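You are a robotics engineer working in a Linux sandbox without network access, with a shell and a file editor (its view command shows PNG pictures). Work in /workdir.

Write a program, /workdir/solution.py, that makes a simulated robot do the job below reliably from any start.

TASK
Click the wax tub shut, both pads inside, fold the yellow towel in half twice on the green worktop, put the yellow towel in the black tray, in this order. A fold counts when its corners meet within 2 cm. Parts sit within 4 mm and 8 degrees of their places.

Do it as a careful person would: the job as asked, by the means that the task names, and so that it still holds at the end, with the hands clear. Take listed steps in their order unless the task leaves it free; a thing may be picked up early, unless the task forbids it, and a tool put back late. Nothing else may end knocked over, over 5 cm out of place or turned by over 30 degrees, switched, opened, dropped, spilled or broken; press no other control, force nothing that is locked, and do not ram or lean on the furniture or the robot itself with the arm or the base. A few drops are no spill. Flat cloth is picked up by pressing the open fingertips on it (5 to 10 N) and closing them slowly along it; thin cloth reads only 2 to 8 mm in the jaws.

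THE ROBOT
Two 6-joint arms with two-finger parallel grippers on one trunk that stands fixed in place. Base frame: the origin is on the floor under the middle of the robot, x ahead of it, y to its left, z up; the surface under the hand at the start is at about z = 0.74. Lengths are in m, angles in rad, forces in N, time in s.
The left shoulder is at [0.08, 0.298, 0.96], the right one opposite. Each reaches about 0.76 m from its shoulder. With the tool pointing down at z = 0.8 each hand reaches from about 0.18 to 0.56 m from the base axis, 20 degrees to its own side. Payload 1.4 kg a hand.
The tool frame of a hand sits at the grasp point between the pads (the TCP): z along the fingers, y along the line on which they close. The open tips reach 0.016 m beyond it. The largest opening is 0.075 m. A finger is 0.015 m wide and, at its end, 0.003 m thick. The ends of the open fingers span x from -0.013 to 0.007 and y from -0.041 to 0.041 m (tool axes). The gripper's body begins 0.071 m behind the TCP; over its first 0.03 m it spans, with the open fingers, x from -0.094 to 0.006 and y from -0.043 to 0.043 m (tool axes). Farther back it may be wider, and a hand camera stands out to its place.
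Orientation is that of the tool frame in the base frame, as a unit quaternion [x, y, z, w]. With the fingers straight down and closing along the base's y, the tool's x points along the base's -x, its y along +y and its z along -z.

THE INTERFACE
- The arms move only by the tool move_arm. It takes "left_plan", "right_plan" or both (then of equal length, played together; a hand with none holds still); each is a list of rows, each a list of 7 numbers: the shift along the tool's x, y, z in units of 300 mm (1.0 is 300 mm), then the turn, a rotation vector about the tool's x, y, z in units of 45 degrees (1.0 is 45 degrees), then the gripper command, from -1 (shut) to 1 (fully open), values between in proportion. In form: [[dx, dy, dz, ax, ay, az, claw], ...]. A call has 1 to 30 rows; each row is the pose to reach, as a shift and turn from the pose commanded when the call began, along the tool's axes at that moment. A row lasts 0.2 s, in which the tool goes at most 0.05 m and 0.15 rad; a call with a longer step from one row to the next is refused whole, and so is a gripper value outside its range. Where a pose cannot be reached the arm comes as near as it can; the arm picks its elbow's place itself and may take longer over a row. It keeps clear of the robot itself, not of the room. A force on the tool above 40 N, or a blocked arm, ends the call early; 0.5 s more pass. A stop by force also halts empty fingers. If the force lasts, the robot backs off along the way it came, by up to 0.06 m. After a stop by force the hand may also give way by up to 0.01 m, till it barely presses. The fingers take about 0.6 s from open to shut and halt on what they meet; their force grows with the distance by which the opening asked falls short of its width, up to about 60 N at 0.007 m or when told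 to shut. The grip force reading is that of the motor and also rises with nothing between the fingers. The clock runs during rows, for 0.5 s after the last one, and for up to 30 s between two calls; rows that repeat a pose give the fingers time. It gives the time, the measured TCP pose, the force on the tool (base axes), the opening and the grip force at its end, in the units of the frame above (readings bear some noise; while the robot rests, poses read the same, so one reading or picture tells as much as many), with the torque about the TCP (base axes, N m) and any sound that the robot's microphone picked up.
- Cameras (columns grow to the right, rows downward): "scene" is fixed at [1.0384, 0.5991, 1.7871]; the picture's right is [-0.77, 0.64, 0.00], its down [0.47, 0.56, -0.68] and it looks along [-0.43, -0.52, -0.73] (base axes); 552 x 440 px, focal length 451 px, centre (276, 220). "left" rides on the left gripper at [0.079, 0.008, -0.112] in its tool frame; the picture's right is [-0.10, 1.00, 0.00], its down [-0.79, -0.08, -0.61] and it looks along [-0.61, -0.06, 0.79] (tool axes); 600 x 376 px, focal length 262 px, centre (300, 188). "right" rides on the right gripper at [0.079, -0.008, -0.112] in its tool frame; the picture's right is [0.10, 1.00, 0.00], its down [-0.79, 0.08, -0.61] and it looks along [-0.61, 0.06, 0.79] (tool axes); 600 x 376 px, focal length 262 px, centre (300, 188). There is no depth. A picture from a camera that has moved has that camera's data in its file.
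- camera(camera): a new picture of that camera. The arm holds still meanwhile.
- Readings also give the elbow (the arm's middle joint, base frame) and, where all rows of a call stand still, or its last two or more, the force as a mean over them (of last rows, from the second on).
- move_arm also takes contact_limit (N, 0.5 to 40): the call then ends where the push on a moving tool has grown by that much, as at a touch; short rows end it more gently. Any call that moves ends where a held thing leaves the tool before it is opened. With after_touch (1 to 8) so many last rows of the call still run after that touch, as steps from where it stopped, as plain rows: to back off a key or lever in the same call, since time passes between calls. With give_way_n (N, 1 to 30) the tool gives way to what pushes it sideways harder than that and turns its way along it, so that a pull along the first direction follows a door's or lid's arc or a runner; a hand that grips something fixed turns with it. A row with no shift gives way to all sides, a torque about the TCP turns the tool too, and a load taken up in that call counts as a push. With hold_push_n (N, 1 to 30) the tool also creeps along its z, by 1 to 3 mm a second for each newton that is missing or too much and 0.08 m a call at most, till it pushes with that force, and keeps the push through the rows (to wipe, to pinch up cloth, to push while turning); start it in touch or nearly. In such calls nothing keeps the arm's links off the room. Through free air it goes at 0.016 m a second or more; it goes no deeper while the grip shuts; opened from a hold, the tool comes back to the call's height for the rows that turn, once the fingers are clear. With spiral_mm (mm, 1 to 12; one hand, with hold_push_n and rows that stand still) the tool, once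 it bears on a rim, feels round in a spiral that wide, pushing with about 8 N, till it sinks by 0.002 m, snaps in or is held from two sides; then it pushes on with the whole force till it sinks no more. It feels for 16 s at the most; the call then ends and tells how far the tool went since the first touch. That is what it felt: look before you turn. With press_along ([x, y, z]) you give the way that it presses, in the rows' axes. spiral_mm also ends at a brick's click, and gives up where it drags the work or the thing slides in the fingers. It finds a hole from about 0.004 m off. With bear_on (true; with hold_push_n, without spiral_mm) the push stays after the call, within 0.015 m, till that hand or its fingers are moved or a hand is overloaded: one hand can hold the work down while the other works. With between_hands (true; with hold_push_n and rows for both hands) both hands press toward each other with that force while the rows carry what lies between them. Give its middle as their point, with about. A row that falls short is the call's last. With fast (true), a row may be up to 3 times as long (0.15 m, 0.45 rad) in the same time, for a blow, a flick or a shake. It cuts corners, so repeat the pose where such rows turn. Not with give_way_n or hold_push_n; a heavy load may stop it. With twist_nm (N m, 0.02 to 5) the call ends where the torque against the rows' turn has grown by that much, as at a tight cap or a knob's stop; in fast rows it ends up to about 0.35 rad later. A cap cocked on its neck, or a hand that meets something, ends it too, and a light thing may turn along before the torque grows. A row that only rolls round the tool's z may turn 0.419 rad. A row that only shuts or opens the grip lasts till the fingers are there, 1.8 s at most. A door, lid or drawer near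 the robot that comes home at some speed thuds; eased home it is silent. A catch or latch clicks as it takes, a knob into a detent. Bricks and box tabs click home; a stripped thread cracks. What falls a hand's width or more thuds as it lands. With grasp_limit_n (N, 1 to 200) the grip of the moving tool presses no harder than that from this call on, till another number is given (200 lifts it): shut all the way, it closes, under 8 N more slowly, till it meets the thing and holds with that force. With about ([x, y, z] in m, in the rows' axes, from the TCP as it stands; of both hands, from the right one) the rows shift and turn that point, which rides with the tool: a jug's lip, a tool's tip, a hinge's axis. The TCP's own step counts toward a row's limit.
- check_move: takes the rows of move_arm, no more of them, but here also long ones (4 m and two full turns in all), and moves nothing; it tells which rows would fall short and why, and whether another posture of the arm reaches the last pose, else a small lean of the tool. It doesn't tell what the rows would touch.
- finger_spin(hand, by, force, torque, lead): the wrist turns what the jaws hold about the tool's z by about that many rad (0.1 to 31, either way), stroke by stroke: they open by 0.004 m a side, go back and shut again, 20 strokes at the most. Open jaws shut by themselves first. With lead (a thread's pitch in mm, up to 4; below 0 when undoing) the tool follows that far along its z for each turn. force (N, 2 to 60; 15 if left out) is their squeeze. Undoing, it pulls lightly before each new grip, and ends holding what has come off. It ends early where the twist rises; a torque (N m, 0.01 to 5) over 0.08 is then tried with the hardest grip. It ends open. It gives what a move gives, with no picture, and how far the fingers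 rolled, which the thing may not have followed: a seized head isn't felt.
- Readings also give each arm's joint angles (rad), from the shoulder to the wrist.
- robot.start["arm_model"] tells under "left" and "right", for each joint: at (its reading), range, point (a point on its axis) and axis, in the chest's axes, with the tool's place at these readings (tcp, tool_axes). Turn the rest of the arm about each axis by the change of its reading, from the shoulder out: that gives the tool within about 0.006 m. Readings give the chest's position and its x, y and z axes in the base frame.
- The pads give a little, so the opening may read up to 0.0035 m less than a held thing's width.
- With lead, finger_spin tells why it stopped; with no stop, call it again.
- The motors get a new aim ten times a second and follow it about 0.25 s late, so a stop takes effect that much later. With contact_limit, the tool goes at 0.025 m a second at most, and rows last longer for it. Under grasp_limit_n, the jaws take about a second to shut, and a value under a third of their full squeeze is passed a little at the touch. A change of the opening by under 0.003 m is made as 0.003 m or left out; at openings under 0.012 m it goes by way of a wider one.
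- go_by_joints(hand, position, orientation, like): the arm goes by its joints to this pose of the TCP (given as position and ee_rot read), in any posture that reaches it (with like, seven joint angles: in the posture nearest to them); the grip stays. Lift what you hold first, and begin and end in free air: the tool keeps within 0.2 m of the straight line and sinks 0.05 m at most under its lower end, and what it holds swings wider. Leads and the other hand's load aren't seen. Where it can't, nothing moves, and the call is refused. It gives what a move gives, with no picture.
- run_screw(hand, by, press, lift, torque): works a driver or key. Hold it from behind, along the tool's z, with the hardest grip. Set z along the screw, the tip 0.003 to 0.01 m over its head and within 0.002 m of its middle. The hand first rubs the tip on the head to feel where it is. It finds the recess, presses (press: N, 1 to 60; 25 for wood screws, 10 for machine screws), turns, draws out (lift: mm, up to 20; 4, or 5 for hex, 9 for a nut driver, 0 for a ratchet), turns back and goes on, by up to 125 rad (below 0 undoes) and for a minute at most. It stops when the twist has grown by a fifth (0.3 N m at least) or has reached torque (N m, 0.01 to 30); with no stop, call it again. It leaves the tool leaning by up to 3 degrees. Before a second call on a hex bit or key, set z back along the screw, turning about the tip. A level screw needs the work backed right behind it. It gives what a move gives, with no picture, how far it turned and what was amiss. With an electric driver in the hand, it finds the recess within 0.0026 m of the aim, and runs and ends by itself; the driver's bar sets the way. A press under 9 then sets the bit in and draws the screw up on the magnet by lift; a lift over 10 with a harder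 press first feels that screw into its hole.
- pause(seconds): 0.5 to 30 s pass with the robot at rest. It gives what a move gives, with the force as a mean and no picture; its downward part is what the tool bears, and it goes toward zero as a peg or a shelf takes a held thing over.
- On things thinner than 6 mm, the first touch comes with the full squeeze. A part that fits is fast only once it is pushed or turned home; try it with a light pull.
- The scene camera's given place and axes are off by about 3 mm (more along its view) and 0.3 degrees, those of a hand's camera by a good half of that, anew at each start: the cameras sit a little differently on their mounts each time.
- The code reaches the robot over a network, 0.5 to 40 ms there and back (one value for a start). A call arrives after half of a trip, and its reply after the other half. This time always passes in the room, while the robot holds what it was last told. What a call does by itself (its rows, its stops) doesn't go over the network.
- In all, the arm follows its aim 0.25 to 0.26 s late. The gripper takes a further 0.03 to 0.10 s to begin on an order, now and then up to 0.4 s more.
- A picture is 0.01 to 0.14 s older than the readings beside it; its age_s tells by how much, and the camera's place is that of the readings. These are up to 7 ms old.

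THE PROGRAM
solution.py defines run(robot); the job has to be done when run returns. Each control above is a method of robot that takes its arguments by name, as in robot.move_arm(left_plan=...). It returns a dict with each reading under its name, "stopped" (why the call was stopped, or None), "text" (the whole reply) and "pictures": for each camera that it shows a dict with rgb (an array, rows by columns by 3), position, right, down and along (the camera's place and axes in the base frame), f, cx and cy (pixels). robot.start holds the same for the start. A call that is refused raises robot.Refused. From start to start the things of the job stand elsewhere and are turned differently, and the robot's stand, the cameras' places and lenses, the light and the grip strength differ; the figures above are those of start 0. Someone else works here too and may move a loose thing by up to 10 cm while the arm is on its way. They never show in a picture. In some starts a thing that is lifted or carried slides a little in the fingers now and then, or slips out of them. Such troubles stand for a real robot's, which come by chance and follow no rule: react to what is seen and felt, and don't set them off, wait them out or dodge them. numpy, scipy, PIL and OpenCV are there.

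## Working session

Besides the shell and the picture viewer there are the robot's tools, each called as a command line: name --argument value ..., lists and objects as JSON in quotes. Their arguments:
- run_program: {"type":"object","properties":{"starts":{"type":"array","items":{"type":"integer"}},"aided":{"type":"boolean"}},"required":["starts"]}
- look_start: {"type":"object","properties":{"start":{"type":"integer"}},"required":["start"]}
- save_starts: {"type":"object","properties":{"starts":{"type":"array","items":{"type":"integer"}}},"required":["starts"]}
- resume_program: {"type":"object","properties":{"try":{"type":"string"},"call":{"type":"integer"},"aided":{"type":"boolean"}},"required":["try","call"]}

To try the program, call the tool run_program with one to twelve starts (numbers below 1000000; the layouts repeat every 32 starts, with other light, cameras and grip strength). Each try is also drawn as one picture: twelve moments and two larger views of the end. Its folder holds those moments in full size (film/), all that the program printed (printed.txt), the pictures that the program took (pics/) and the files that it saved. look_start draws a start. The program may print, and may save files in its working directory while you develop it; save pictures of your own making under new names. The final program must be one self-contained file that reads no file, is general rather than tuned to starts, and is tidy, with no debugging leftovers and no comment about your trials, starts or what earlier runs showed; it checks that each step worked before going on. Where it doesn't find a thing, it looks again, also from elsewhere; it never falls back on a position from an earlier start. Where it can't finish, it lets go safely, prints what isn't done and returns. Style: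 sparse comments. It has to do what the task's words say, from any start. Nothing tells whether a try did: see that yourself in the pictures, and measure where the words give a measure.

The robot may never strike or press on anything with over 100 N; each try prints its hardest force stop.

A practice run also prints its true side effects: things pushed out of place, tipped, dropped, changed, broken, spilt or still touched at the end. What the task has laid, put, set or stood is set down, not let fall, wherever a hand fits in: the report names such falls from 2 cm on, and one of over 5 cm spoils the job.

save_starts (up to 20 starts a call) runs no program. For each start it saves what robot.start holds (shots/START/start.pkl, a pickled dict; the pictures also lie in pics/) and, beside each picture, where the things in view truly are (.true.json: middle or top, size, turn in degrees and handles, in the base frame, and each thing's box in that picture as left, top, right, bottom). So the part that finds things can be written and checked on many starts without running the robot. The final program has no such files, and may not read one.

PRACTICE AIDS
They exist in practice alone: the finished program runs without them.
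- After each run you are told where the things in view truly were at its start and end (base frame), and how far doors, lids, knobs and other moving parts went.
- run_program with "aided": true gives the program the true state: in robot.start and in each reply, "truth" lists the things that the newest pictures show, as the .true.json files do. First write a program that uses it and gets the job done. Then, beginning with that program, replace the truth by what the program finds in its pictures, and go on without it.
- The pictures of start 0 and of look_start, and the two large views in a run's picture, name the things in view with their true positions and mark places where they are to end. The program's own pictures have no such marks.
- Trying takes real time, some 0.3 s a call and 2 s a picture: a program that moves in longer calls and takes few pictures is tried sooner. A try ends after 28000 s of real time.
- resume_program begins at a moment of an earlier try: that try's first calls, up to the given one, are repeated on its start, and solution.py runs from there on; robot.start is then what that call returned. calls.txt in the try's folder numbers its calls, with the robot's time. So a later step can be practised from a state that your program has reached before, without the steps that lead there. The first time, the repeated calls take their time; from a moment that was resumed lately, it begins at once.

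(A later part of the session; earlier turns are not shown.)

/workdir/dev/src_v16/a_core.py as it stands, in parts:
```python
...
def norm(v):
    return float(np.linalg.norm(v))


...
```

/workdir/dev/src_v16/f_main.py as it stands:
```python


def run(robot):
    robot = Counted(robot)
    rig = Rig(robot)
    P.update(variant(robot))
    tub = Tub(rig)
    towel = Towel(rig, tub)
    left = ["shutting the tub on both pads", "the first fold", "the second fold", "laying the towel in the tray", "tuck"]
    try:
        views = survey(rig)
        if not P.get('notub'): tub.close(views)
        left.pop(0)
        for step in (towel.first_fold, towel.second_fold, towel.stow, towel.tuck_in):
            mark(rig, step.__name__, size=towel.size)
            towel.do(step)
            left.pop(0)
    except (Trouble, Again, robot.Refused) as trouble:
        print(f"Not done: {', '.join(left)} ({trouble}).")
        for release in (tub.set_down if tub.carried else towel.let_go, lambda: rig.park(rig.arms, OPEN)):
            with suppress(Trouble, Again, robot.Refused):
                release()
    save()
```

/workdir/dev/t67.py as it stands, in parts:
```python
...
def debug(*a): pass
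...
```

```bash
cd /workdir && python3 dev/t60.py 154,155,156,157,158,159,160,161,177,178; cat > dev/t70.py <<'E'
import sys,glob,re,numpy as np, itertools
np.set_printoptions(precision=1,suppress=True,linewidth=250)
rows=[]
for d in sorted(sum([glob.glob('/workdir/runs/%s_*'%a) for a in sys.argv[1].split(',')],[])):
    try: T=open(d+'/debug.txt').read()
    except: continue
    G=lambda tag:[np.array(eval(x),float) for x in re.findall(r'TOWEL %s (\[\[.*\]\])'%tag,T)]
    if not (G('FOLD2') and G('STOWED')): continue
    F2,S=G('FOLD2')[-1],G('STOWED')[-1]
    sp=lambda C,k:max(np.linalg.norm((C[i]-C[j])[:k]) for i,j in itertools.combinations(range(4),2))
    n=len(re.findall('PROBE',T))
    dd=(S[:3]-S[3])-(F2[:3]-F2[3])
    rows.append((sp(F2,2),sp(F2,3),sp(S,2),sp(S,3),n,*dd.ravel()))
    if len(sys.argv)>2: print(d[14:],np.array(rows[-1]), (S[:3]-S[3]).ravel())
R=np.array(rows); print(len(R)); print(R.mean(0)); print(R.std(0)); print('over 20', (R[:,:4]>20).sum(0),' over 18',(R[:,:4]>18).sum(0))
for n in (1,2,3): 
    m=R[:,4]==n
    if m.any(): print(n,m.sum(),R[m].mean(0),R[m].std(0))
E
python3 dev/t70.py 154,155,156,157,158,159,160,161 v
```

```text
95
Ax1 -2.9(3.5) Ay1 0.2(2.4) Az1 8.5(3.0) Bx1 2.1(4.7) By1 13.0(3.2) Bz1 11.0(2.7) Ax2 -2.1(3.3) Ay2 0.5(2.4) Az2 5.1(0.7) Bx2 -1.8(5.0) By2 4.1(4.7) Bz2 8.7(2.6) Cx2 -3.1(3.3) Cy2 -3.5(5.3) Cz2 18.7(2.1) Ax -1.5(2.4) Ay -0.1(3.4) Az 5.1(0.8) Bx -0.9(4.1) By 5.7(9.2) Bz 8.9(4.8) Cx 3.5(3.4) Cy -6.5(9.0) Cz 16.9(5.9) gy2 7.6(3.1) gy 12.3(2.4) gx2 1.4(5.0) gx -4.4(2.9)
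gy2 = -0.57 By1 +15.03   res 2.5
gy2 = -0.54 By1 -0.25 Cy2 +13.73   res 2.2
gy = -0.17 By1 +14.42   res 2.4
gy = +0.45 gy2 +8.86   res 2.0
gy = -0.16 By1 -0.00 Cy +14.39   res 2.4
gx = +0.50 Bx1 -5.49   res 1.8
gx = +0.47 gx2 -5.06   res 1.8
Cx = +0.70 Cx2 +0.19 Bx1 +5.32   res 2.6
Bx = +0.60 Cx2 +0.67 Bx1 -0.44   res 2.6
Cy = +0.90 Cy2 -3.42   res 7.6
Cz = +0.38 Cy +19.42   res 4.9
Cz2 = -0.13 Cy2 +18.20   res 2.0
Ay = +0.42 Ay1 -0.23   res 3.3
Ay = +0.29 Ay1 +0.18 By -1.22   res 2.8
By1 = +0.23 Ay1 +12.97   res 3.2
154_start566 [ 8.2 20.6 11.4 18.3  4.  -2.  -1.   0.  -4.   0.   0.   5.  -6.  -2. ] [-2.  4.  5. -2.  8. 10.  1. -3. 18.]
154_start567 [ 7.6 19.  10.6 18.1  1.   1.   2.   0.   1.   4.  -1.   2.   0.  -1. ] [-3. -1.  6. -6.  1. 12.  2. -6. 17.]
154_start568 [  9.5  19.9  14.1  22.3   3.    3.   -4.    2.    4.   -4.    2.   14.  -13.    1. ] [ -4.   0.   5.   5.   2.   7.   6. -10.  19.]
154_start569 [ 8.5 18.4 12.  19.4  1.   1.   0.   0.   1.   2.  -1.   6.  -1.   0. ] [-3.  1.  5.  1.  3. 10.  5. -8. 17.]
154_start570 [16.5 24.3 11.  20.6  1.  -1.   1.  -1.  -1.   2.  -1.   9.  -1.   1. ] [-1.  2.  5. -8.  7.  8. -7. -4. 19.]
154_start571 [ 10.8  20.3  24.1  31.3   2.    3.    2.    0.    3.   -2.    1.    7.  -16.    2. ] [ -2.  -2.   6.  -6.  -8.  12.   2. -24.  20.]
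154_start572 [12.1 24.2 15.6 23.   1.   2.   1.   0.   1.   4.   1.   8.   1.  -2. ] [ -4.   0.   5.   4.   1.   8.   7. -11.  19.]
154_start573 [ 9.5 19.7 17.2 20.4  1.   1.   1.  -1.   1.   2.  -3.   8.  -4.  -3. ] [ -3.   2.   5.   4.  -3.   5.   7. -12.  15.]
154_start574 [10.  22.7 13.3 21.1  1.   3.   1.   0.   5.   1.   1.   7.  -2.  -2. ] [-2.  1.  5. -1.  4. 11.  2. -9. 19.]
154_start575 [13.5 18.8 15.7 18.8  1.   2.   2.   0.   4.   4.   1.   2.   0.   0. ] [-1.  0.  5. -6.  6.  8.  1. -8. 17.]
154_start576 [12.4 20.8 15.7 19.2  1.  -1.   3.   0.  -1.   3.   0.   3.   1.  -1. ] [ 0.  1.  6. -7.  5. 11.  0. -9. 17.]
154_start577 [15.  26.6 16.6 26.   3.   2.  -2.  -1.   8.   3.   0.   6.   0.  -2. ] [  1.  -3.   5.   3.  -3.  11.   7. -15.  20.]
155_start1056 [ 9.9 21.6 13.3 18.5  1.   0.   0.   0.   4.   1.   1.   9.  -3.  -3. ] [ 0.  3.  5. -1.  6. 11.  2. -7. 17.]
155_start1095 [ 7.2 18.1 12.6 16.3  1.   2.   0.   0.   0.   8.  -3.   7.   3.  -3. ] [-3.  0.  5.  1. 12.  4.  5.  4. 15.]
155_start412 [ 12.   19.2  18.4  24.4   1.   -3.  -13.    0.    2.  -11.    0.    4.  -15.   -3. ] [ -1. -11.   5.   1.  -2.  10.   4. -18.  16.]
155_start413 [  9.   17.1  12.5  18.1   1.   -3.  -12.    1.   -3.   -7.   -1.    0.   -9.   -2. ] [ -7. -10.   5.  -1.   1.   8.   2. -10.  15.]
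155_start429 [12.1 20.3 15.3 20.9  1.   0.   0.   0.   0.   3.   1.   8.  -1.  -1. ] [-1.  0.  5.  4.  7.  9.  7. -8. 18.]
155_start477 [12.5 20.8 11.  19.1  1.   1.  -1.   0.   0.   2.   0.  10.  -3.  -1. ] [-2.  2.  5.  3.  5.  9.  2. -6. 18.]
155_start493 [10.4 20.3 14.6 21.2  1.  -2.  -7.   1.   8.  -3.   1.   9.  -7.  -2. ] [ -4.  -9.   6.   0.   2.   5.   4. -12.  17.]
155_start553 [ 10.   19.4  17.1  24.8   1.    0.   -6.    1.    1.   -9.    1.   10.  -16.   -1. ] [ -4.  -4.   6.   5.  -3.   8.   6. -16.  18.]
155_start566 [  7.8  19.6  10.   18.9   1.   -4.  -11.    1.    0.   -7.   -3.    6.  -15.   -2. ] [ -6.  -7.   5.  -1.  -1.   7.   0. -10.  16.]
155_start568 [13.3 22.3 12.1 19.4  1.   0.   2.   0.   7.   4.   2.   8.   0.  -1. ] [-6.  1.  5. -6.  7.  9. -1. -4. 19.]
155_start571 [20.6 22.4 19.8 20.7  1.  11.   2.   1.   5.   7.  -2.   7.   0.  -3. ] [ -9.  -3.   5. -11.   4.   9.   4.  -9.  15.]
155_start577 [12.1 22.  14.3 18.3  1.   0.   2.  -1.   4.   7.  -1.   5.   5.  -2. ] [-2.  2.  5. -3.  7. 11.  3. -6. 17.]
156_start1056 [13.4 18.4 17.  19.   1.  -1.   0.   0.   0.   2.   1.   2.  -1.   0. ] [ 1.  1.  6. -5.  7. 10.  3. -8. 17.]
156_start1095 [10.4 24.4 13.6 17.6  1.   1.   3.   0.   6.  10.  -1.   6.   3.  -7. ] [-4.  2.  5. -4. 13.  7.  2.  4. 17.]
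156_start412 [10.  25.  11.4 19.1  1.   0.   0.   0.   1.   7.   0.   7.  -1.  -6. ] [ 1.  3.  5. -1.  5. 10.  2. -6. 18.]
156_start413 [16.8 16.9 17.  17.1  1.   1.   1.   1.  -2.   6.   1.   6.   0.   0. ] [-5.  5.  4.  8. 15.  2.  9.  4. 13.]
156_start429 [11.4 19.6 18.4 20.   1.   2.   1.   0.   4.   3.   4.  10.  -2.  -1. ] [-1.  0.  5. -5.  9.  9.  4. -7. 17.]
156_start477 [12.6 20.7 16.2 19.5  1.   2.   3.   0.   3.   6.  -1.   5.   3.   0. ] [ 4.  1.  5. -3.  8.  7.  3. -7. 18.]
156_start493 [11.4 18.2 14.8 19.4  1.   1.   1.  -1.   2.   4.   0.   9.   2.  -2. ] [ 0.  1.  5.  7. 13.  4. 11.  0. 16.]
156_start553 [ 7.3 17.4 14.3 19.2  1.   3.  -2.   0.   2.   1.   1.   6.  -5.   0. ] [-2.  1.  5. -2.  5. 11.  4. -8. 17.]
156_start566 [ 8.2 20.3 11.2 18.7  1.   0.  -2.   0.   2.   0.   1.   8.  -6.  -1. ] [ 1.  1.  5. -1.  6. 11.  1. -5. 18.]
156_start568 [11.  20.  11.4 17.7  1.   4.  -4.   2.   4.  -2.   4.  12.  -8.   0. ] [-4.  0.  6.  3.  9.  6.  5.  0. 17.]
156_start571 [ 9.4 19.4 16.3 20.6  1.   0.   2.   0.   1.   4.   0.   4.  -3.  -1. ] [ -5.  -1.   6.  -5.   2.  11.   6. -10.  17.]
156_start577 [11.4 26.6 15.8 22.5  1.  -2.   4.  -1.   2.   9.  -1.   5.   2.  -5. ] [-1.  4.  4.  2.  4. 10.  8. -9. 19.]
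157_start1056 [ 8.5 18.8 12.2 17.5  1.   0.   0.   0.  -2.   4.   0.   6.  -2.  -1. ] [-2.  3.  5. -1.  8. 10.  1. -4. 17.]
157_start1095 [10.2 24.4 13.3 16.6  1.   0.   4.  -1.   7.  11.  -3.   6.   6.  -8. ] [-5.  3.  4. -3. 13.  6.  2.  4. 16.]
157_start412 [ 8.2 22.8 13.2 19.   1.  -1.  -1.   0.   2.   2.   0.   6.  -3.  -4. ] [-1.  2.  5. -1.  7. 10.  1. -6. 18.]
157_start413 [11.4 17.4 15.3 17.1  1.   1.   2.  -1.   0.   5.  -1.   6.  -1.  -2. ] [-3.  3.  4.  3. 15.  6.  8.  2. 15.]
157_start429 [ 11.7  19.6  18.   23.9   1.    1.   -4.    0.    6.   -5.    1.   10.  -10.   -1. ] [ -4.  -6.   5.  -3.   1.   9.   7. -14.  18.]
157_start477 [13.  23.  12.  20.9  1.   2.   0.   0.   1.   2.   0.  11.  -3.   0. ] [-1.  2.  5.  1.  6. 10.  0. -6. 20.]
157_start493 [12.1 20.1 13.9 18.7  1.   0.   1.   0.   2.   0.   1.  12.  -2.  -2. ] [-3.  2.  5.  1.  8.  9.  6. -5. 17.]
157_start553 [ 8.1 18.3 14.3 19.2  1.   0.   3.   0.   1.   1.   0.   5.  -5.  -1. ] [ 2.  2.  5.  1.  6. 11.  4. -8. 17.]
157_start566 [ 8.5 21.8 15.  18.8  1.  -1.   2.   0.   2.   7.  -1.   5.   5.  -4. ] [-1.  5.  5. -1. 15.  7.  0.  8. 17.]
157_start568 [11.2 23.8 12.  19.1  1.   3.  -1.   1.   2.   4.   0.   8.  -1.  -3. ] [-5.  2.  5. -2.  6.  9. -2. -6. 18.]
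157_start571 [ 12.2  19.1  23.4  28.9   1.    1.   -8.   -1.   -1.   -7.   -1.   -3.  -15.    0. ] [ -5. -10.   5. -11. -14.  11.  -8. -22.  17.]
157_start577 [13.3 26.6 14.3 22.3  1.  -2.   3.   0.  -1.   7.   0.   1.   4.  -3. ] [ 0.  2.  5. -2.  4. 11.  4. -9. 20.]
158_start578 [ 8.  18.8 12.1 19.9  1.   2.   3.   0.   0.   5.   0.   5.  -1.   0. ] [-2. -1.  6.  0.  2. 11.  5. -9. 17.]
158_start579 [11.7 21.2 16.5 22.3  1.   1.   2.  -1.   3.   0.   0.  11.  -5.  -1. ] [ -3.   1.   5.   2.   6.   7.   6. -10.  19.]
158_start580 [11.7 22.3 15.5 19.2  1.  -1.   3.  -1.   0.   7.  -1.   4.   2.  -2. ] [-2.  3.  5. -4.  6. 10.  0. -9. 17.]
158_start581 [ 8.9 22.8 13.4 22.   1.   1.   1.   1.   2.   3.   0.   9.  -2.  -2. ] [ -1.   1.   6.  -1.   2.  11.   5. -10.  19.]
158_start582 [ 9.  18.4 13.3 17.5  1.   2.  -1.   0.   1.   5.   0.   5.   2.  -2. ] [ 0. -2.  5.  3. 11.  7.  7. -1. 16.]
158_start583 [ 9.9 16.6 15.7 16.5  1.  -1.   4.  -1.   1.   5.   1.   5.  -2.   0. ] [-1.  2.  5. -6. 10. 11.  1. -4. 16.]
158_start584 [24.5 25.2 32.3 32.3  1.   1.   2.   0.  -2.   8.   0.   5.   4.  -2. ] [-1.  1.  6. -9. 31.  0. -3. 19. 12.]
158_start585 [ 7.6 17.6 13.  19.   1.   4.  -3.   1.   2.   1.   1.   5.  -4.   0. ] [-1.  0.  6. -2.  4. 12.  3. -8. 17.]
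158_start586 [10.  18.7 13.3 17.2  1.  -1.   2.   0.  -2.   6.  -1.   2.   3.  -1. ] [-1.  0.  5. -1. 11. 10.  2. -2. 17.]
158_start587 [ 8.9 16.5 12.4 20.3  1.   3.   0.   2.  -1.   7.   2.   3.  -3.   3. ] [-2.  4.  5. -1.  5. 11.  2. -7. 19.]
158_start588 [11.4 18.8 16.2 17.8  1.  -1.   2.   0.  -1.   4.   0.   8.   0.  -2. ] [-3.  4.  5.  0. 10. 10.  6. -5. 16.]
158_start589 [11.4 19.7 13.6 18.1  1.   6.  -1.   0.  -2.   5.   1.   5.   3.  -2. ] [ 3.  0.  5.  2. 11.  9.  6. -2. 17.]
159_start590 [ 9.4 18.5 15.7 18.6  1.  -1.   3.   0.  -1.   8.  -1.   1.   2.  -1. ] [ 1.  3.  5. -4. 12.  7.  3. -2. 17.]
159_start591 [ 8.  18.1 15.1 17.5  1.   1.   1.   0.   0.   9.  -4.   5.   6.  -2. ] [-1.  0.  5.  1. 15.  4.  6.  4. 16.]
159_start592 [10.8 19.4 13.  19.2  1.   2.   1.  -1.   1.   6.  -2.   9.   4.  -2. ] [ 2.  0.  5.  5. 12.  8.  9.  0. 17.]
159_start593 [13.6 20.3 15.5 22.6  1.  -1.   1.   0.  -1.   1.   0.  14.  -6.  -2. ] [ 1.  3.  5.  7.  7.  7. 11. -8. 18.]
159_start594 [ 9.1 19.3 13.3 17.1  1.   0.   3.   0.  -3.   3.   0.   4.  -4.  -2. ] [ 0.  2.  5. -2. 11. 10.  1. -2. 17.]
159_start596 [ 9.8 24.7 13.2 19.1  1.  -1.   3.   0.   6.   7.   2.   4.   3.  -5. ] [-2.  1.  5. -1. 11.  8.  1. -2. 19.]
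159_start597 [ 8.1 18.9 13.3 17.2  1.   1.   0.   0.   0.   6.  -1.   9.   0.  -2. ] [-3.  3.  5.  3. 13.  5.  5.  4. 16.]
159_start598 [19.1 26.2 22.5 28.2  1.   0.   1.   0.   4.   5.   0.   6.  -1.   1. ] [ -2.   1.   6.  -2.  -5.  12.   6. -20.  19.]
159_start599 [11.  17.7 14.9 18.1  1.  -2.   0.   0.  -2.   2.   0.   2.  -1.   0. ] [-2.  3.  5. -3.  8. 11.  2. -6. 17.]
159_start600 [18.4 19.7 20.1 21.3  1.   0.   1.   0.   2.   2.   0.   5.  -1.   0. ] [ 1.  2.  5. -2. 20.  7.  2.  8. 16.]
159_start601 [ 7.1 18.8 13.  19.   1.   0.   1.   0.   1.   1.   1.   6.  -4.   0. ] [-3.  0.  5. -4.  6. 11.  1. -6. 18.]
160_start595 [16.3 21.  15.8 19.3  1.   7.   3.  -1.   7.   4.   3.   8.   1.  -2. ] [-9.  0.  5. -2.  5.  8.  4. -9. 16.]
161_start584 [13.6 18.8 17.1 19.3  1.   0.  -5.   0.   3.   0.   3.   5.  -3.  -1. ] [ 2. -6.  5. -2.  9.  7.  4. -7. 16.]
161_start598 [ 8.2 16.9 14.1 19.5  1.  -1.   0.   0.   2.   0.   0.   7.  -5.   0. ] [  0.  -2.   6.  -5.   0.  11.   5. -10.  16.]
161_start600 [12.5 17.5 18.4 18.8  1.   1.  -3.   0.   0.   3.   0.   5.  -2.  -1. ] [ 3. -3.  5. -4. 14.  9.  1. -1. 16.]
161_start602 [ 9.  18.1 11.4 17.5  1.   4.  -5.   2.   2.   4.   2.   9.  -1.  -2. ] [-2.  0.  5.  5.  9.  5.  7. -1. 16.]
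161_start603 [ 8.6 19.9 12.2 19.9  1.   2.   1.   0.   6.   3.   0.   4.  -3.  -2. ] [-2.  1.  5.  0.  2. 11.  5. -9. 17.]
161_start604 [12.4 18.4 14.9 19.7  1.   1.  -5.   0.   3.   0.  -1.   5.  -2.  -1. ] [ 2. -5.  5. -2.  9.  4.  3. -5. 17.]
161_start605 [ 7.6 18.2 13.  18.5  1.   1.  -2.   0.   2.   5.  -3.   9.   0.  -1. ] [ 2.  2.  5.  5. 12.  6.  7.  2. 17.]
161_start606 [ 6.7 19.4 13.9 18.3  1.   0.   2.  -1.  -2.   8.  -1.   6.   1.  -2. ] [ 0.  2.  5.  1. 10.  9.  6. -3. 17.]
161_start607 [ 6.1 17.1 12.2 17.3  1.  -1.   1.   0.  -1.   7.  -2.   5.   2.   0. ] [-1.  3.  5. -2. 12.  9.  3.  1. 17.]
161_start608 [17.  20.8 17.  23.2  1.   1.   3.   0.  -1.   2.   1.  13.  -7.   1. ] [  3.   3.   5.   7.   7.   8.   6. -10.  20.]
161_start609 [ 9.1 19.6 14.3 17.7  1.  -2.   3.   0.  -1.   5.   0.   4.   1.  -1. ] [-1.  1.  6. -7.  8. 10. -1. -5. 17.]
161_start610 [ 9.2 21.6 14.3 19.   1.   0.   3.   0.  -1.   6.   0.   3.   2.  -2. ] [ 2.  0.  5. -5.  7. 11.  1. -6. 18.]
84
[11.  20.3 14.9 20.   1.1  0.7 -0.1  0.   1.4  3.   0.   6.3 -2.  -1.5]
[3.2 2.5 3.3 3.  0.5 2.2 3.4 0.7 2.7 4.2 1.5 3.1 4.9 1.7]
over 20 [ 2 37  5 27]  over 18 [ 4 73 10 67]
1 80 [11.  20.2 14.8 19.8  1.   0.7  0.   0.   1.4  3.1 -0.   6.2 -1.6 -1.6] [3.2 2.5 3.2 2.7 0.  2.2 3.5 0.7 2.5 4.2 1.5 3.  4.6 1.7]
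2 1 [ 10.8  20.3  24.1  31.3   2.    3.    2.    0.    3.   -2.    1.    7.  -16.    2. ] [0. 0. 0. 0. 0. 0. 0. 0. 0. 0. 0. 0. 0. 0.]
3 2 [12.3 23.3 15.3 24.1  3.   2.5 -3.   0.5  6.  -0.5  1.  10.  -6.5 -0.5] [2.8 3.4 1.2 1.8 0.  0.5 1.  1.5 2.  3.5 1.  4.  6.5 1.5]
```

```bash
cd /workdir && grep -h "PROBE" runs/*/debug.txt | sed 's/^ *[0-9.]* //' | cut -c1-60 | sort | uniq -c | sort -k1,1nr | head -40; grep -h "VARIANT" runs/*/debug.txt | sed 's/^ *[0-9.]* //' | sort | uniq -c | sort -k1,1nr | grep -iE "tilt|bite|stack|grip" | head -60
```

```text
     60 PROBE 0.028 0.068 0.22
     52 PROBE 0.028 0.058 0.26
     19 PROBE 0.028 0.068 0.2
     12 PROBE 0.028 0.058 0.17
     12 PROBE 0.028 0.064 0.24
      8 PROBE 0.016 0.058 0.26
      3 PROBE 0.004 0.058 0.26
      3 PROBE 0.028 0.05 0.26
      3 PROBE 0.028 0.058 0.18
      3 PROBE 0.04 0.058 0.26
      2 PROBE 0.04 0.064 0.22
     12 VARIANT {'notub': 1, 'grip': (0.028, 0.058, 0.17), 'least': (0.008, 0.0077)}
     12 VARIANT {'notub': 1, 'grip': (0.028, 0.064, 0.24), 'least': (0.008, 0.0077)}
     12 VARIANT {'notub': 1, 'grip': (0.028, 0.068, 0.22), 'least': (0.008, 0.0077)}
      2 VARIANT back=.055,lean=.4,bite4=.068,high=.09
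      2 VARIANT back=.055,lean=0,bite4=.06,high=.09
      2 VARIANT back=.085,lean=.4,bite4=.068,high=.15
      2 VARIANT back=.085,lean=0,bite4=.06,high=.15
      2 VARIANT bite3=0.05, along3=0.22, tilt3=0.3, lay=0.3
      2 VARIANT radius=.128,high=.09,tilt4=.2
      1 VARIANT 038_start148 bite4=.052
      1 VARIANT 038_start148 tilt4=.28
      1 VARIANT 038_start148 tilt4=.4,bite4=.06
      1 VARIANT 039_start154 tilt4=.28
      1 VARIANT 039_start157 bite4=.052
      1 VARIANT 039_start157 tilt4=.28
      1 VARIANT 039_start157 tilt4=.4,bite4=.06
      1 VARIANT 046_start132 tilt4=.28
      1 VARIANT 046_start151 tilt4=.28
      1 VARIANT 046_start153 bite4=.061
      1 VARIANT 046_start153 tilt4=.1
      1 VARIANT 046_start153 tilt4=.28
      1 VARIANT 046_start159 tilt4=.28
      1 VARIANT 071_start166 tilt=0.17
      1 VARIANT 071_start166 tilt=0.2,bite=0.068
      1 VARIANT 071_start166 tilt=0.38
      1 VARIANT 074_start195 tilt=0.17
      1 VARIANT 074_start195 tilt=0.18,bite=0.048
      1 VARIANT 074_start195 tilt=0.18,extra=0.3
      1 VARIANT 074_start195 tilt=0.2,bite=0.068
      1 VARIANT 074_start195 tilt=0.38
      1 VARIANT 074_start204 tilt=0.17
      1 VARIANT 074_start204 tilt=0.18,bite=0.048
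      1 VARIANT 074_start204 tilt=0.18,extra=0.3
      1 VARIANT 074_start204 tilt=0.2,bite=0.068
      1 VARIANT 074_start204 tilt=0.38
      1 VARIANT 075_start206 tilt=0.17
      1 VARIANT 075_start206 tilt=0.38
      1 VARIANT bite3=0.04, along3=0.15, tilt3=0.4, lay=0.4
      1 VARIANT bite3=0.045, along3=0.22, tilt3=0.55, slide=0.025, lay=0.55
      1 VARIANT {'notub': 1, 'once': 1, 'radius': 0.118, 'tilt4': 0.1}
      1 VARIANT {'notub': 1, 'once': 1, 'radius': 0.122, 'tilt4': 0.1}
      1 VARIANT {'notub': 1, 'once': 1, 'radius': 0.122, 'tilt4': 0.3}
      1 VARIANT {'notub': 1, 'once': 1, 'radius': 0.129, 'tilt4': 0.3}
```

```bash
cd /workdir && cat > dev/t71.py <<'E'
import sys,glob,re,numpy as np, itertools
np.set_printoptions(precision=0,suppress=True,linewidth=250)
rows=[]
for d in sorted(glob.glob('/workdir/runs/*_*')):
    if int(d[14:17])<int(sys.argv[1]): continue
    try: T=open(d+'/debug.txt').read()
    except: continue
    if 'PROBE' not in T: continue
    G=lambda tag:[np.array(eval(x),float) for x in re.findall(r'TOWEL %s (\[\[.*\]\])'%tag,T)]
    if not (G('FOLD2') and G('STOWED')): continue
    F2,S=G('FOLD2')[-1],G('STOWED')[-1]
    s=T[T.index('PROBE'):]
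    pr=re.findall(r'PROBE (.*)',s); w=re.findall(r'shut \| r.* w (\S+) g',s); w2=re.findall(r'lift \| r.* w (\S+) g',s)
    sp=lambda C,k:max(np.linalg.norm((C[i]-C[j])[:k]) for i,j in itertools.combinations(range(4),2))
    dd=((S[:3]-S[3])-(F2[:3]-F2[3]))[:,:2]
    if not w: continue
    rows.append((float(w[0]),d[14:],pr[0],w,w2,dd.ravel(),round(sp(F2,2)),round(sp(S,2))))
for r in sorted(rows,key=lambda r:r[0]):
    if r[0]<12.3 or len(r[3])>1 or r[-1]>19: print(*r[1:])
print(len(rows), np.percentile([r[0] for r in rows if '0.068 0.22' in r[2]],[0,5,10,25,50,75,100]).round(1).tolist())
E
python3 dev/t71.py 100
```

```text
138_start511 0.028 0.058 0.26 ['9.9', '12.6'] ['12.5'] [  1.  -3.  -1.  -3.   5. -11.] 24 22
154_start571 0.028 0.058 0.26 ['9.9', '14.5'] ['13.9'] [  3.   2.   3.  -2.   7. -16.] 11 24
139_start517 0.028 0.058 0.26 ['10.4', '11.5', '11.5', '10.7', '12.6'] ['12.2'] [  2.  -2.   5.  -2.  10. -14.] 16 28
138_start507 0.028 0.058 0.26 ['10.8', '12.7'] ['11.5'] [ 2.  3. -1. 10.  3.  0.] 15 16
157_start571 0.028 0.064 0.24 ['11.0'] ['11.0'] [  1.  -8.  -1.  -7.  -3. -15.] 12 23
134_start493 0.028 0.058 0.26 ['11.2', '12.9'] ['12.6'] [1. 1. 0. 5. 7. 2.] 10 14
148_start1056 0.028 0.058 0.26 ['11.2', '12.1', '12.6'] ['12.5'] [ 2.  1.  0.  3.  3. -3.] 8 13
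154_start577 0.028 0.058 0.26 ['11.2', '11.5', '13.0'] ['12.7'] [ 2. -2.  8.  3.  6.  0.] 15 17
155_start412 0.028 0.058 0.17 ['11.2'] ['10.9'] [ -3. -13.   2. -11.   4. -15.] 12 18
133_start413 0.028 0.058 0.26 ['11.4', '13.4', '13.2', '12.8', '12.4', '12.4', '12.0', '13.2'] ['13.0'] [  2.  -2.   2.  -1.   9. -10.] 5 14
154_start566 0.028 0.058 0.26 ['11.4', '12.2', '11.4', '11.4'] ['11.0'] [-2. -1. -4.  0.  5. -6.] 8 11
155_start493 0.028 0.058 0.17 ['11.4'] ['11.1'] [-2. -7.  8. -3.  9. -7.] 10 15
138_start509 0.028 0.058 0.26 ['11.5', '12.9'] ['12.6'] [  2.  -2.   3.  -4.   9. -12.] 24 20
155_start553 0.028 0.058 0.17 ['11.5'] ['11.2'] [  0.  -6.   1.  -9.  10. -16.] 10 17
134_start477 0.028 0.058 0.26 ['11.6', '12.9'] ['12.5'] [2. 1. 0. 6. 9. 0.] 11 12
148_start1095 0.028 0.058 0.26 ['11.6', '13.6'] ['13.0'] [ 0.  4.  1. 12.  2.  7.] 9 17
156_start571 0.028 0.068 0.22 ['11.6'] ['11.3'] [ 0.  2.  1.  4.  4. -3.] 9 16
159_start594 0.028 0.068 0.22 ['11.6'] ['11.6'] [ 0.  3. -3.  3.  4. -4.] 9 13
136_start1046 0.028 0.058 0.26 ['11.7', '12.5'] ['12.5'] [ 4. -2.  4.  2.  9.  0.] 19 18
158_start587 0.028 0.068 0.22 ['11.7'] ['11.5'] [ 3.  0. -1.  7.  3. -3.] 9 12
136_start1047 0.028 0.058 0.26 ['11.8', '14.1'] ['13.4'] [ 1.  0.  7.  0. 10. -7.] 13 16
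155_start413 0.028 0.058 0.17 ['11.8'] ['11.6'] [ -3. -12.  -3.  -7.   0.  -9.] 9 13
155_start566 0.028 0.058 0.17 ['11.8'] ['11.8'] [ -4. -11.   0.  -7.   6. -15.] 8 10
157_start493 0.028 0.064 0.24 ['11.8'] ['11.4'] [ 0.  1.  2.  0. 12. -2.] 12 14
177_start646 0.028 0.068 0.22 ['11.8'] ['11.7'] [-1.  1.  0.  3.  3. -3.] 7 13
131_start412 0.028 0.058 0.26 ['11.9', '11.9', '12.5', '12.2', '12.9', '10.9', '12.5', '11.6'] ['11.6'] [-1. -1.  1. -1.  8. -8.] 8 14
158_start580 0.028 0.068 0.22 ['12.0'] ['12.0'] [-1.  3.  0.  7.  4.  2.] 12 16
161_start608 0.028 0.068 0.22 ['12.0'] ['12.0'] [ 1.  3. -1.  2. 13. -7.] 17 17
132_start429 0.028 0.058 0.26 ['12.1', '11.2', '11.2', '12.3', '12.8', '13.6', '13.9', '13.6'] ['13.2'] [ 2. -1. -3.  1.  2. -4.] 10 16
145_start553 0.028 0.058 0.26 ['12.1', '13.0'] ['12.4'] [ 2.  1. -1.  2.  5. -1.] 10 12
156_start577 0.028 0.068 0.22 ['12.1'] ['12.1'] [-2.  4.  2.  9.  5.  2.] 11 16
157_start553 0.028 0.064 0.24 ['12.1'] ['11.8'] [ 0.  3.  1.  1.  5. -5.] 8 14
158_start588 0.028 0.068 0.22 ['12.1'] ['11.8'] [-1.  2. -1.  4.  8.  0.] 11 16
156_start412 0.028 0.068 0.22 ['12.2'] ['12.2'] [ 0.  0.  1.  7.  7. -1.] 10 11
157_start566 0.028 0.064 0.24 ['12.2'] ['11.8'] [-1.  2.  2.  7.  5.  5.] 9 15
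159_start590 0.028 0.068 0.22 ['12.2'] ['11.9'] [-1.  3. -1.  8.  1.  2.] 9 16
159_start596 0.028 0.068 0.22 ['12.2'] ['11.9'] [-1.  3.  6.  7.  4.  3.] 10 13
154_start568 0.028 0.058 0.26 ['12.3', '12.3', '12.3'] ['12.3'] [  3.  -4.   4.  -4.  14. -13.] 9 14
158_start584 0.028 0.068 0.22 ['12.4'] ['12.3'] [ 1.  2. -2.  8.  5.  4.] 25 32
138_start508 0.028 0.058 0.26 ['12.6', '12.9'] ['12.9'] [ 0. -1.  0. 10.  2.  6.] 11 20
178_start649 0.028 0.068 0.22 ['12.7'] ['12.7'] [ -2.  -7.  -6. -64.  -1. -58.] 11 68
159_start600 0.028 0.068 0.22 ['13.1'] ['12.6'] [ 0.  1.  2.  2.  5. -1.] 18 20
159_start598 0.028 0.068 0.22 ['13.2'] ['12.5'] [ 0.  1.  4.  5.  6. -1.] 19 22
155_start571 0.028 0.058 0.17 ['13.3'] ['13.0'] [11.  2.  5.  7.  7.  0.] 21 20
139_start518 0.028 0.058 0.26 ['14.0'] ['14.0'] [0. 2. 4. 4. 9. 3.] 33 34
139_start519 0.028 0.058 0.26 ['14.3'] ['14.0'] [-2.  5. -2.  3.  2. -2.] 33 39
139_start516 0.028 0.058 0.26 ['14.4'] ['13.7'] [ 2. -2.  7. -3. 14. -4.] 37 25
132 [11.6, 11.8, 12.1, 12.4, 12.8, 13.2, 14.5]
```

```bash
cd /workdir && python3 - <<'E'
import cv2,numpy as np
d='runs/183_start1201/pics/'
n=['256_right','259_right','273_right','279_right','287_right','295_right']
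ims=[cv2.imread(d+x+'.png') for x in n]
for im,x in zip(ims,n): cv2.putText(im,x,(5,18),0,0.6,(255,255,255),2)
cv2.imwrite('/tmp/z.png',np.vstack([np.hstack(ims[i:i+2]) for i in range(0,6,2)]))
E
sed -n '/^25[0-9] /,$p' runs/183_start1201/calls.txt | head -5
```

```text
250 270.9 s move_arm
251 271.8 s move_arm
252 272.8 s move_arm
253 274.0 s pause
254 274.0 s camera
```

View /tmp/z.png

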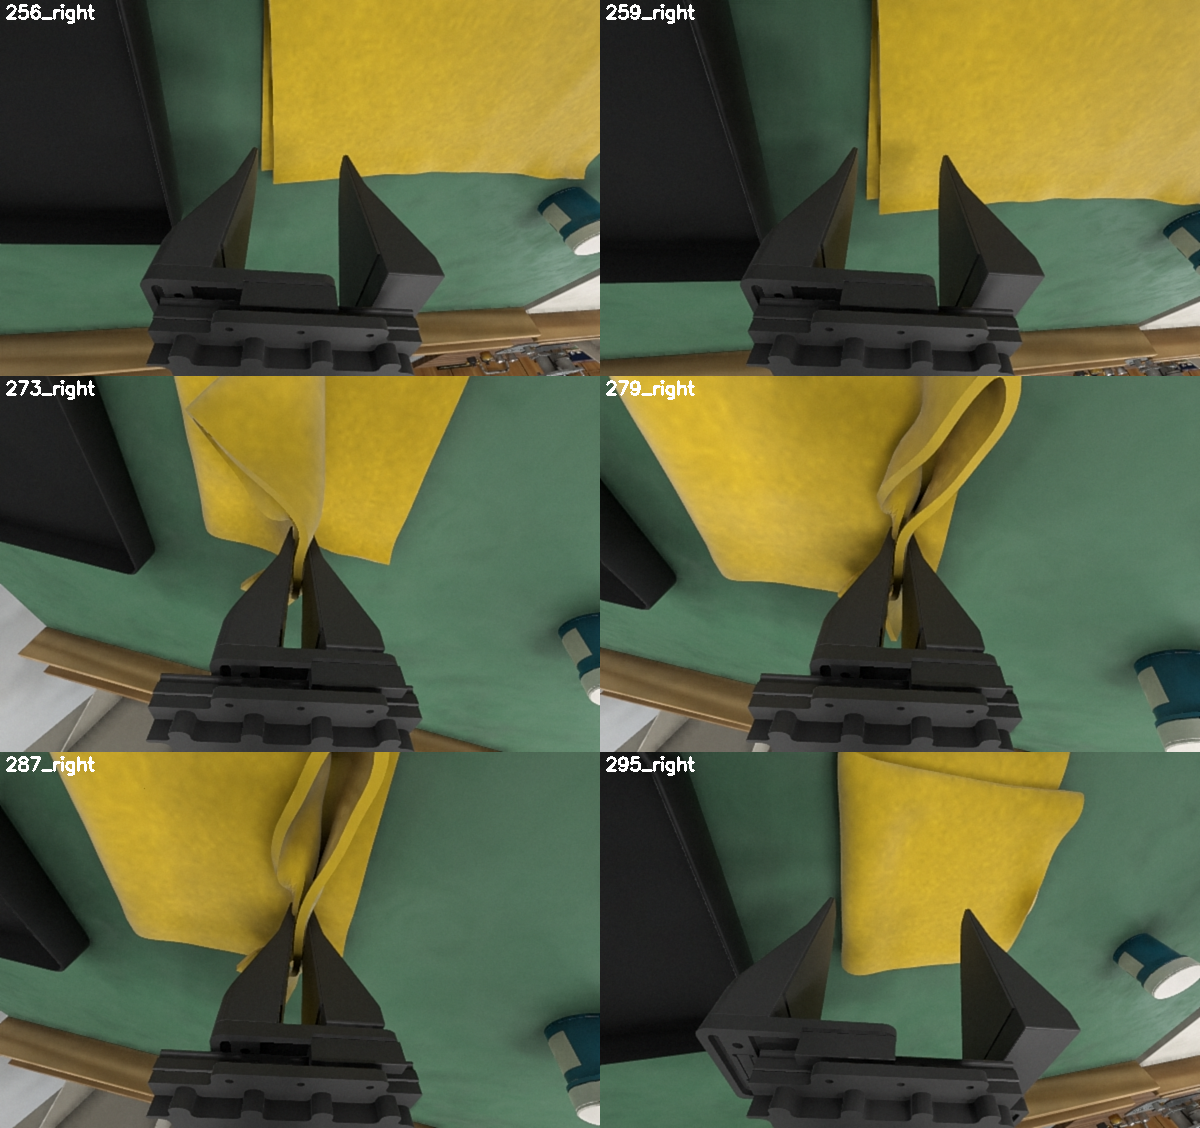

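```bash
cd /workdir && echo "{'all': dict()}" > dev/variants.txt && ./mk.sh src/c_tub.py src/d_towel.py src/e_survey.py src/f_main.py
```

```text
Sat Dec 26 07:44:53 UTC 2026
```

run_program --starts '[1196,1201,716,721]' --aided true

```text
start 1196: the program ran to its end; ended at 310 s after 320 calls; force stops 0; side effects: none; picture: runs/184_start1196/film.png
truly, at the start (base frame, m): wax tub middle [0.291, 0.423, 0.772], turned 179.0 degrees; wax pad middle [0.339, 0.567, 0.748], turned 116.0 degrees; wax pad middle [0.33, 0.327, 0.748], turned -132.0 degrees; tub lid middle [0.546, 0.355, 0.747], turned 164.0 degrees; yellow towel middle [0.479, 0.054, 0.744], its own corners [[0.289, 0.209, 0.744], [0.315, -0.134, 0.743], [0.671, -0.109, 0.745], [0.641, 0.245, 0.744]], 98% lying open; green worktop top [0.552, 0.05, 0.74], turned -90.0 degrees; black tray top [0.41, -0.3, 0.744], turned -90.0 degrees; black tray middle [0.41, -0.3, 0.76], turned -90.0 degrees
truly, at the end (base frame, m): wax tub middle [0.29, 0.425, 0.772], turned 180.0 degrees; tub lid middle [0.29, 0.425, 0.799], turned 85.0 degrees; yellow towel middle [0.409, -0.301, 0.756], its own corners [[0.478, -0.202, 0.752], [0.478, -0.198, 0.757], [0.485, -0.211, 0.764], [0.482, -0.205, 0.747]], 26% lying open; green worktop top [0.552, 0.05, 0.74], turned -90.0 degrees; black tray top [0.41, -0.3, 0.744], turned -90.0 degrees; black tray middle [0.41, -0.3, 0.76], turned -90.0 degrees

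start 1201: the program ran to its end; ended at 295 s after 262 calls; force stops 0; side effects: none; picture: runs/184_start1201/film.png
truly, at the start (base frame, m): wax tub middle [0.53, 0.262, 0.772], turned 104.0 degrees; wax pad middle [0.428, 0.327, 0.748], turned 67.0 degrees; wax pad middle [0.315, 0.404, 0.748], turned 23.0 degrees; tub lid middle [0.322, 0.304, 0.747], turned -85.0 degrees; yellow towel middle [0.539, 0.043, 0.744], its own corners [[0.351, 0.201, 0.744], [0.371, -0.142, 0.743], [0.728, -0.124, 0.745], [0.704, 0.231, 0.744]], 98% lying open; green worktop top [0.602, 0.0, 0.74], turned -90.0 degrees; black tray top [0.46, -0.35, 0.744], turned -90.0 degrees; black tray middle [0.46, -0.35, 0.76], turned -90.0 degrees
truly, at the end (base frame, m): wax tub middle [0.531, 0.261, 0.772], turned 104.0 degrees; tub lid middle [0.531, 0.261, 0.799], turned 9.0 degrees; yellow towel middle [0.461, -0.356, 0.756], its own corners [[0.53, -0.251, 0.752], [0.528, -0.257, 0.758], [0.532, -0.27, 0.765], [0.531, -0.253, 0.747]], 26% lying open; green worktop top [0.602, 0.0, 0.74], turned -90.0 degrees; black tray top [0.46, -0.35, 0.744], turned -90.0 degrees; black tray middle [0.46, -0.35, 0.76], turned -90.0 degrees

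start 716: the program ran to its end; ended at 269 s after 284 calls; force stops 0; side effects: none; picture: runs/184_start716/film.png
truly, at the start (base frame, m): wax tub middle [0.291, 0.423, 0.772], turned 179.0 degrees; wax pad middle [0.339, 0.567, 0.748], turned 116.0 degrees; wax pad middle [0.33, 0.327, 0.748], turned -132.0 degrees; tub lid middle [0.546, 0.355, 0.747], turned 164.0 degrees; yellow towel middle [0.479, 0.054, 0.744], its own corners [[0.289, 0.209, 0.744], [0.315, -0.134, 0.743], [0.671, -0.109, 0.745], [0.641, 0.245, 0.744]], 98% lying open; green worktop top [0.552, 0.05, 0.74], turned -90.0 degrees; black tray top [0.41, -0.3, 0.744], turned -90.0 degrees; black tray middle [0.41, -0.3, 0.76], turned -90.0 degrees
truly, at the end (base frame, m): wax tub middle [0.29, 0.422, 0.772], turned 179.0 degrees; tub lid middle [0.29, 0.422, 0.799], turned 86.0 degrees; yellow towel middle [0.408, -0.309, 0.756], its own corners [[0.483, -0.221, 0.752], [0.486, -0.209, 0.754], [0.493, -0.22, 0.764], [0.482, -0.221, 0.747]], 27% lying open; green worktop top [0.552, 0.05, 0.74], turned -90.0 degrees; black tray top [0.41, -0.3, 0.744], turned -90.0 degrees; black tray middle [0.41, -0.3, 0.76], turned -90.0 degrees

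start 721: the program ran to its end; ended at 804 s after 739 calls; force stops 0; side effects: none; picture: runs/184_start721/film.png
truly, at the start (base frame, m): wax tub middle [0.53, 0.262, 0.772], turned 104.0 degrees; wax pad middle [0.428, 0.327, 0.748], turned 67.0 degrees; wax pad middle [0.315, 0.404, 0.748], turned 23.0 degrees; tub lid middle [0.322, 0.304, 0.747], turned -85.0 degrees; yellow towel middle [0.539, 0.043, 0.744], its own corners [[0.351, 0.201, 0.744], [0.371, -0.142, 0.743], [0.728, -0.124, 0.745], [0.704, 0.231, 0.744]], 98% lying open; green worktop top [0.602, 0.0, 0.74], turned -90.0 degrees; black tray top [0.46, -0.35, 0.744], turned -90.0 degrees; black tray middle [0.46, -0.35, 0.76], turned -90.0 degrees
truly, at the end (base frame, m): wax tub middle [0.535, 0.255, 0.772], turned 106.0 degrees; tub lid middle [0.535, 0.255, 0.799], turned 16.0 degrees; yellow towel middle [0.463, -0.354, 0.756], its own corners [[0.537, -0.264, 0.752], [0.534, -0.248, 0.752], [0.543, -0.263, 0.764], [0.539, -0.267, 0.747]], 27% lying open; green worktop top [0.602, 0.0, 0.74], turned -90.0 degrees; black tray top [0.46, -0.35, 0.744], turned -90.0 degrees; black tray middle [0.46, -0.35, 0.76], turned -90.0 degrees
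```

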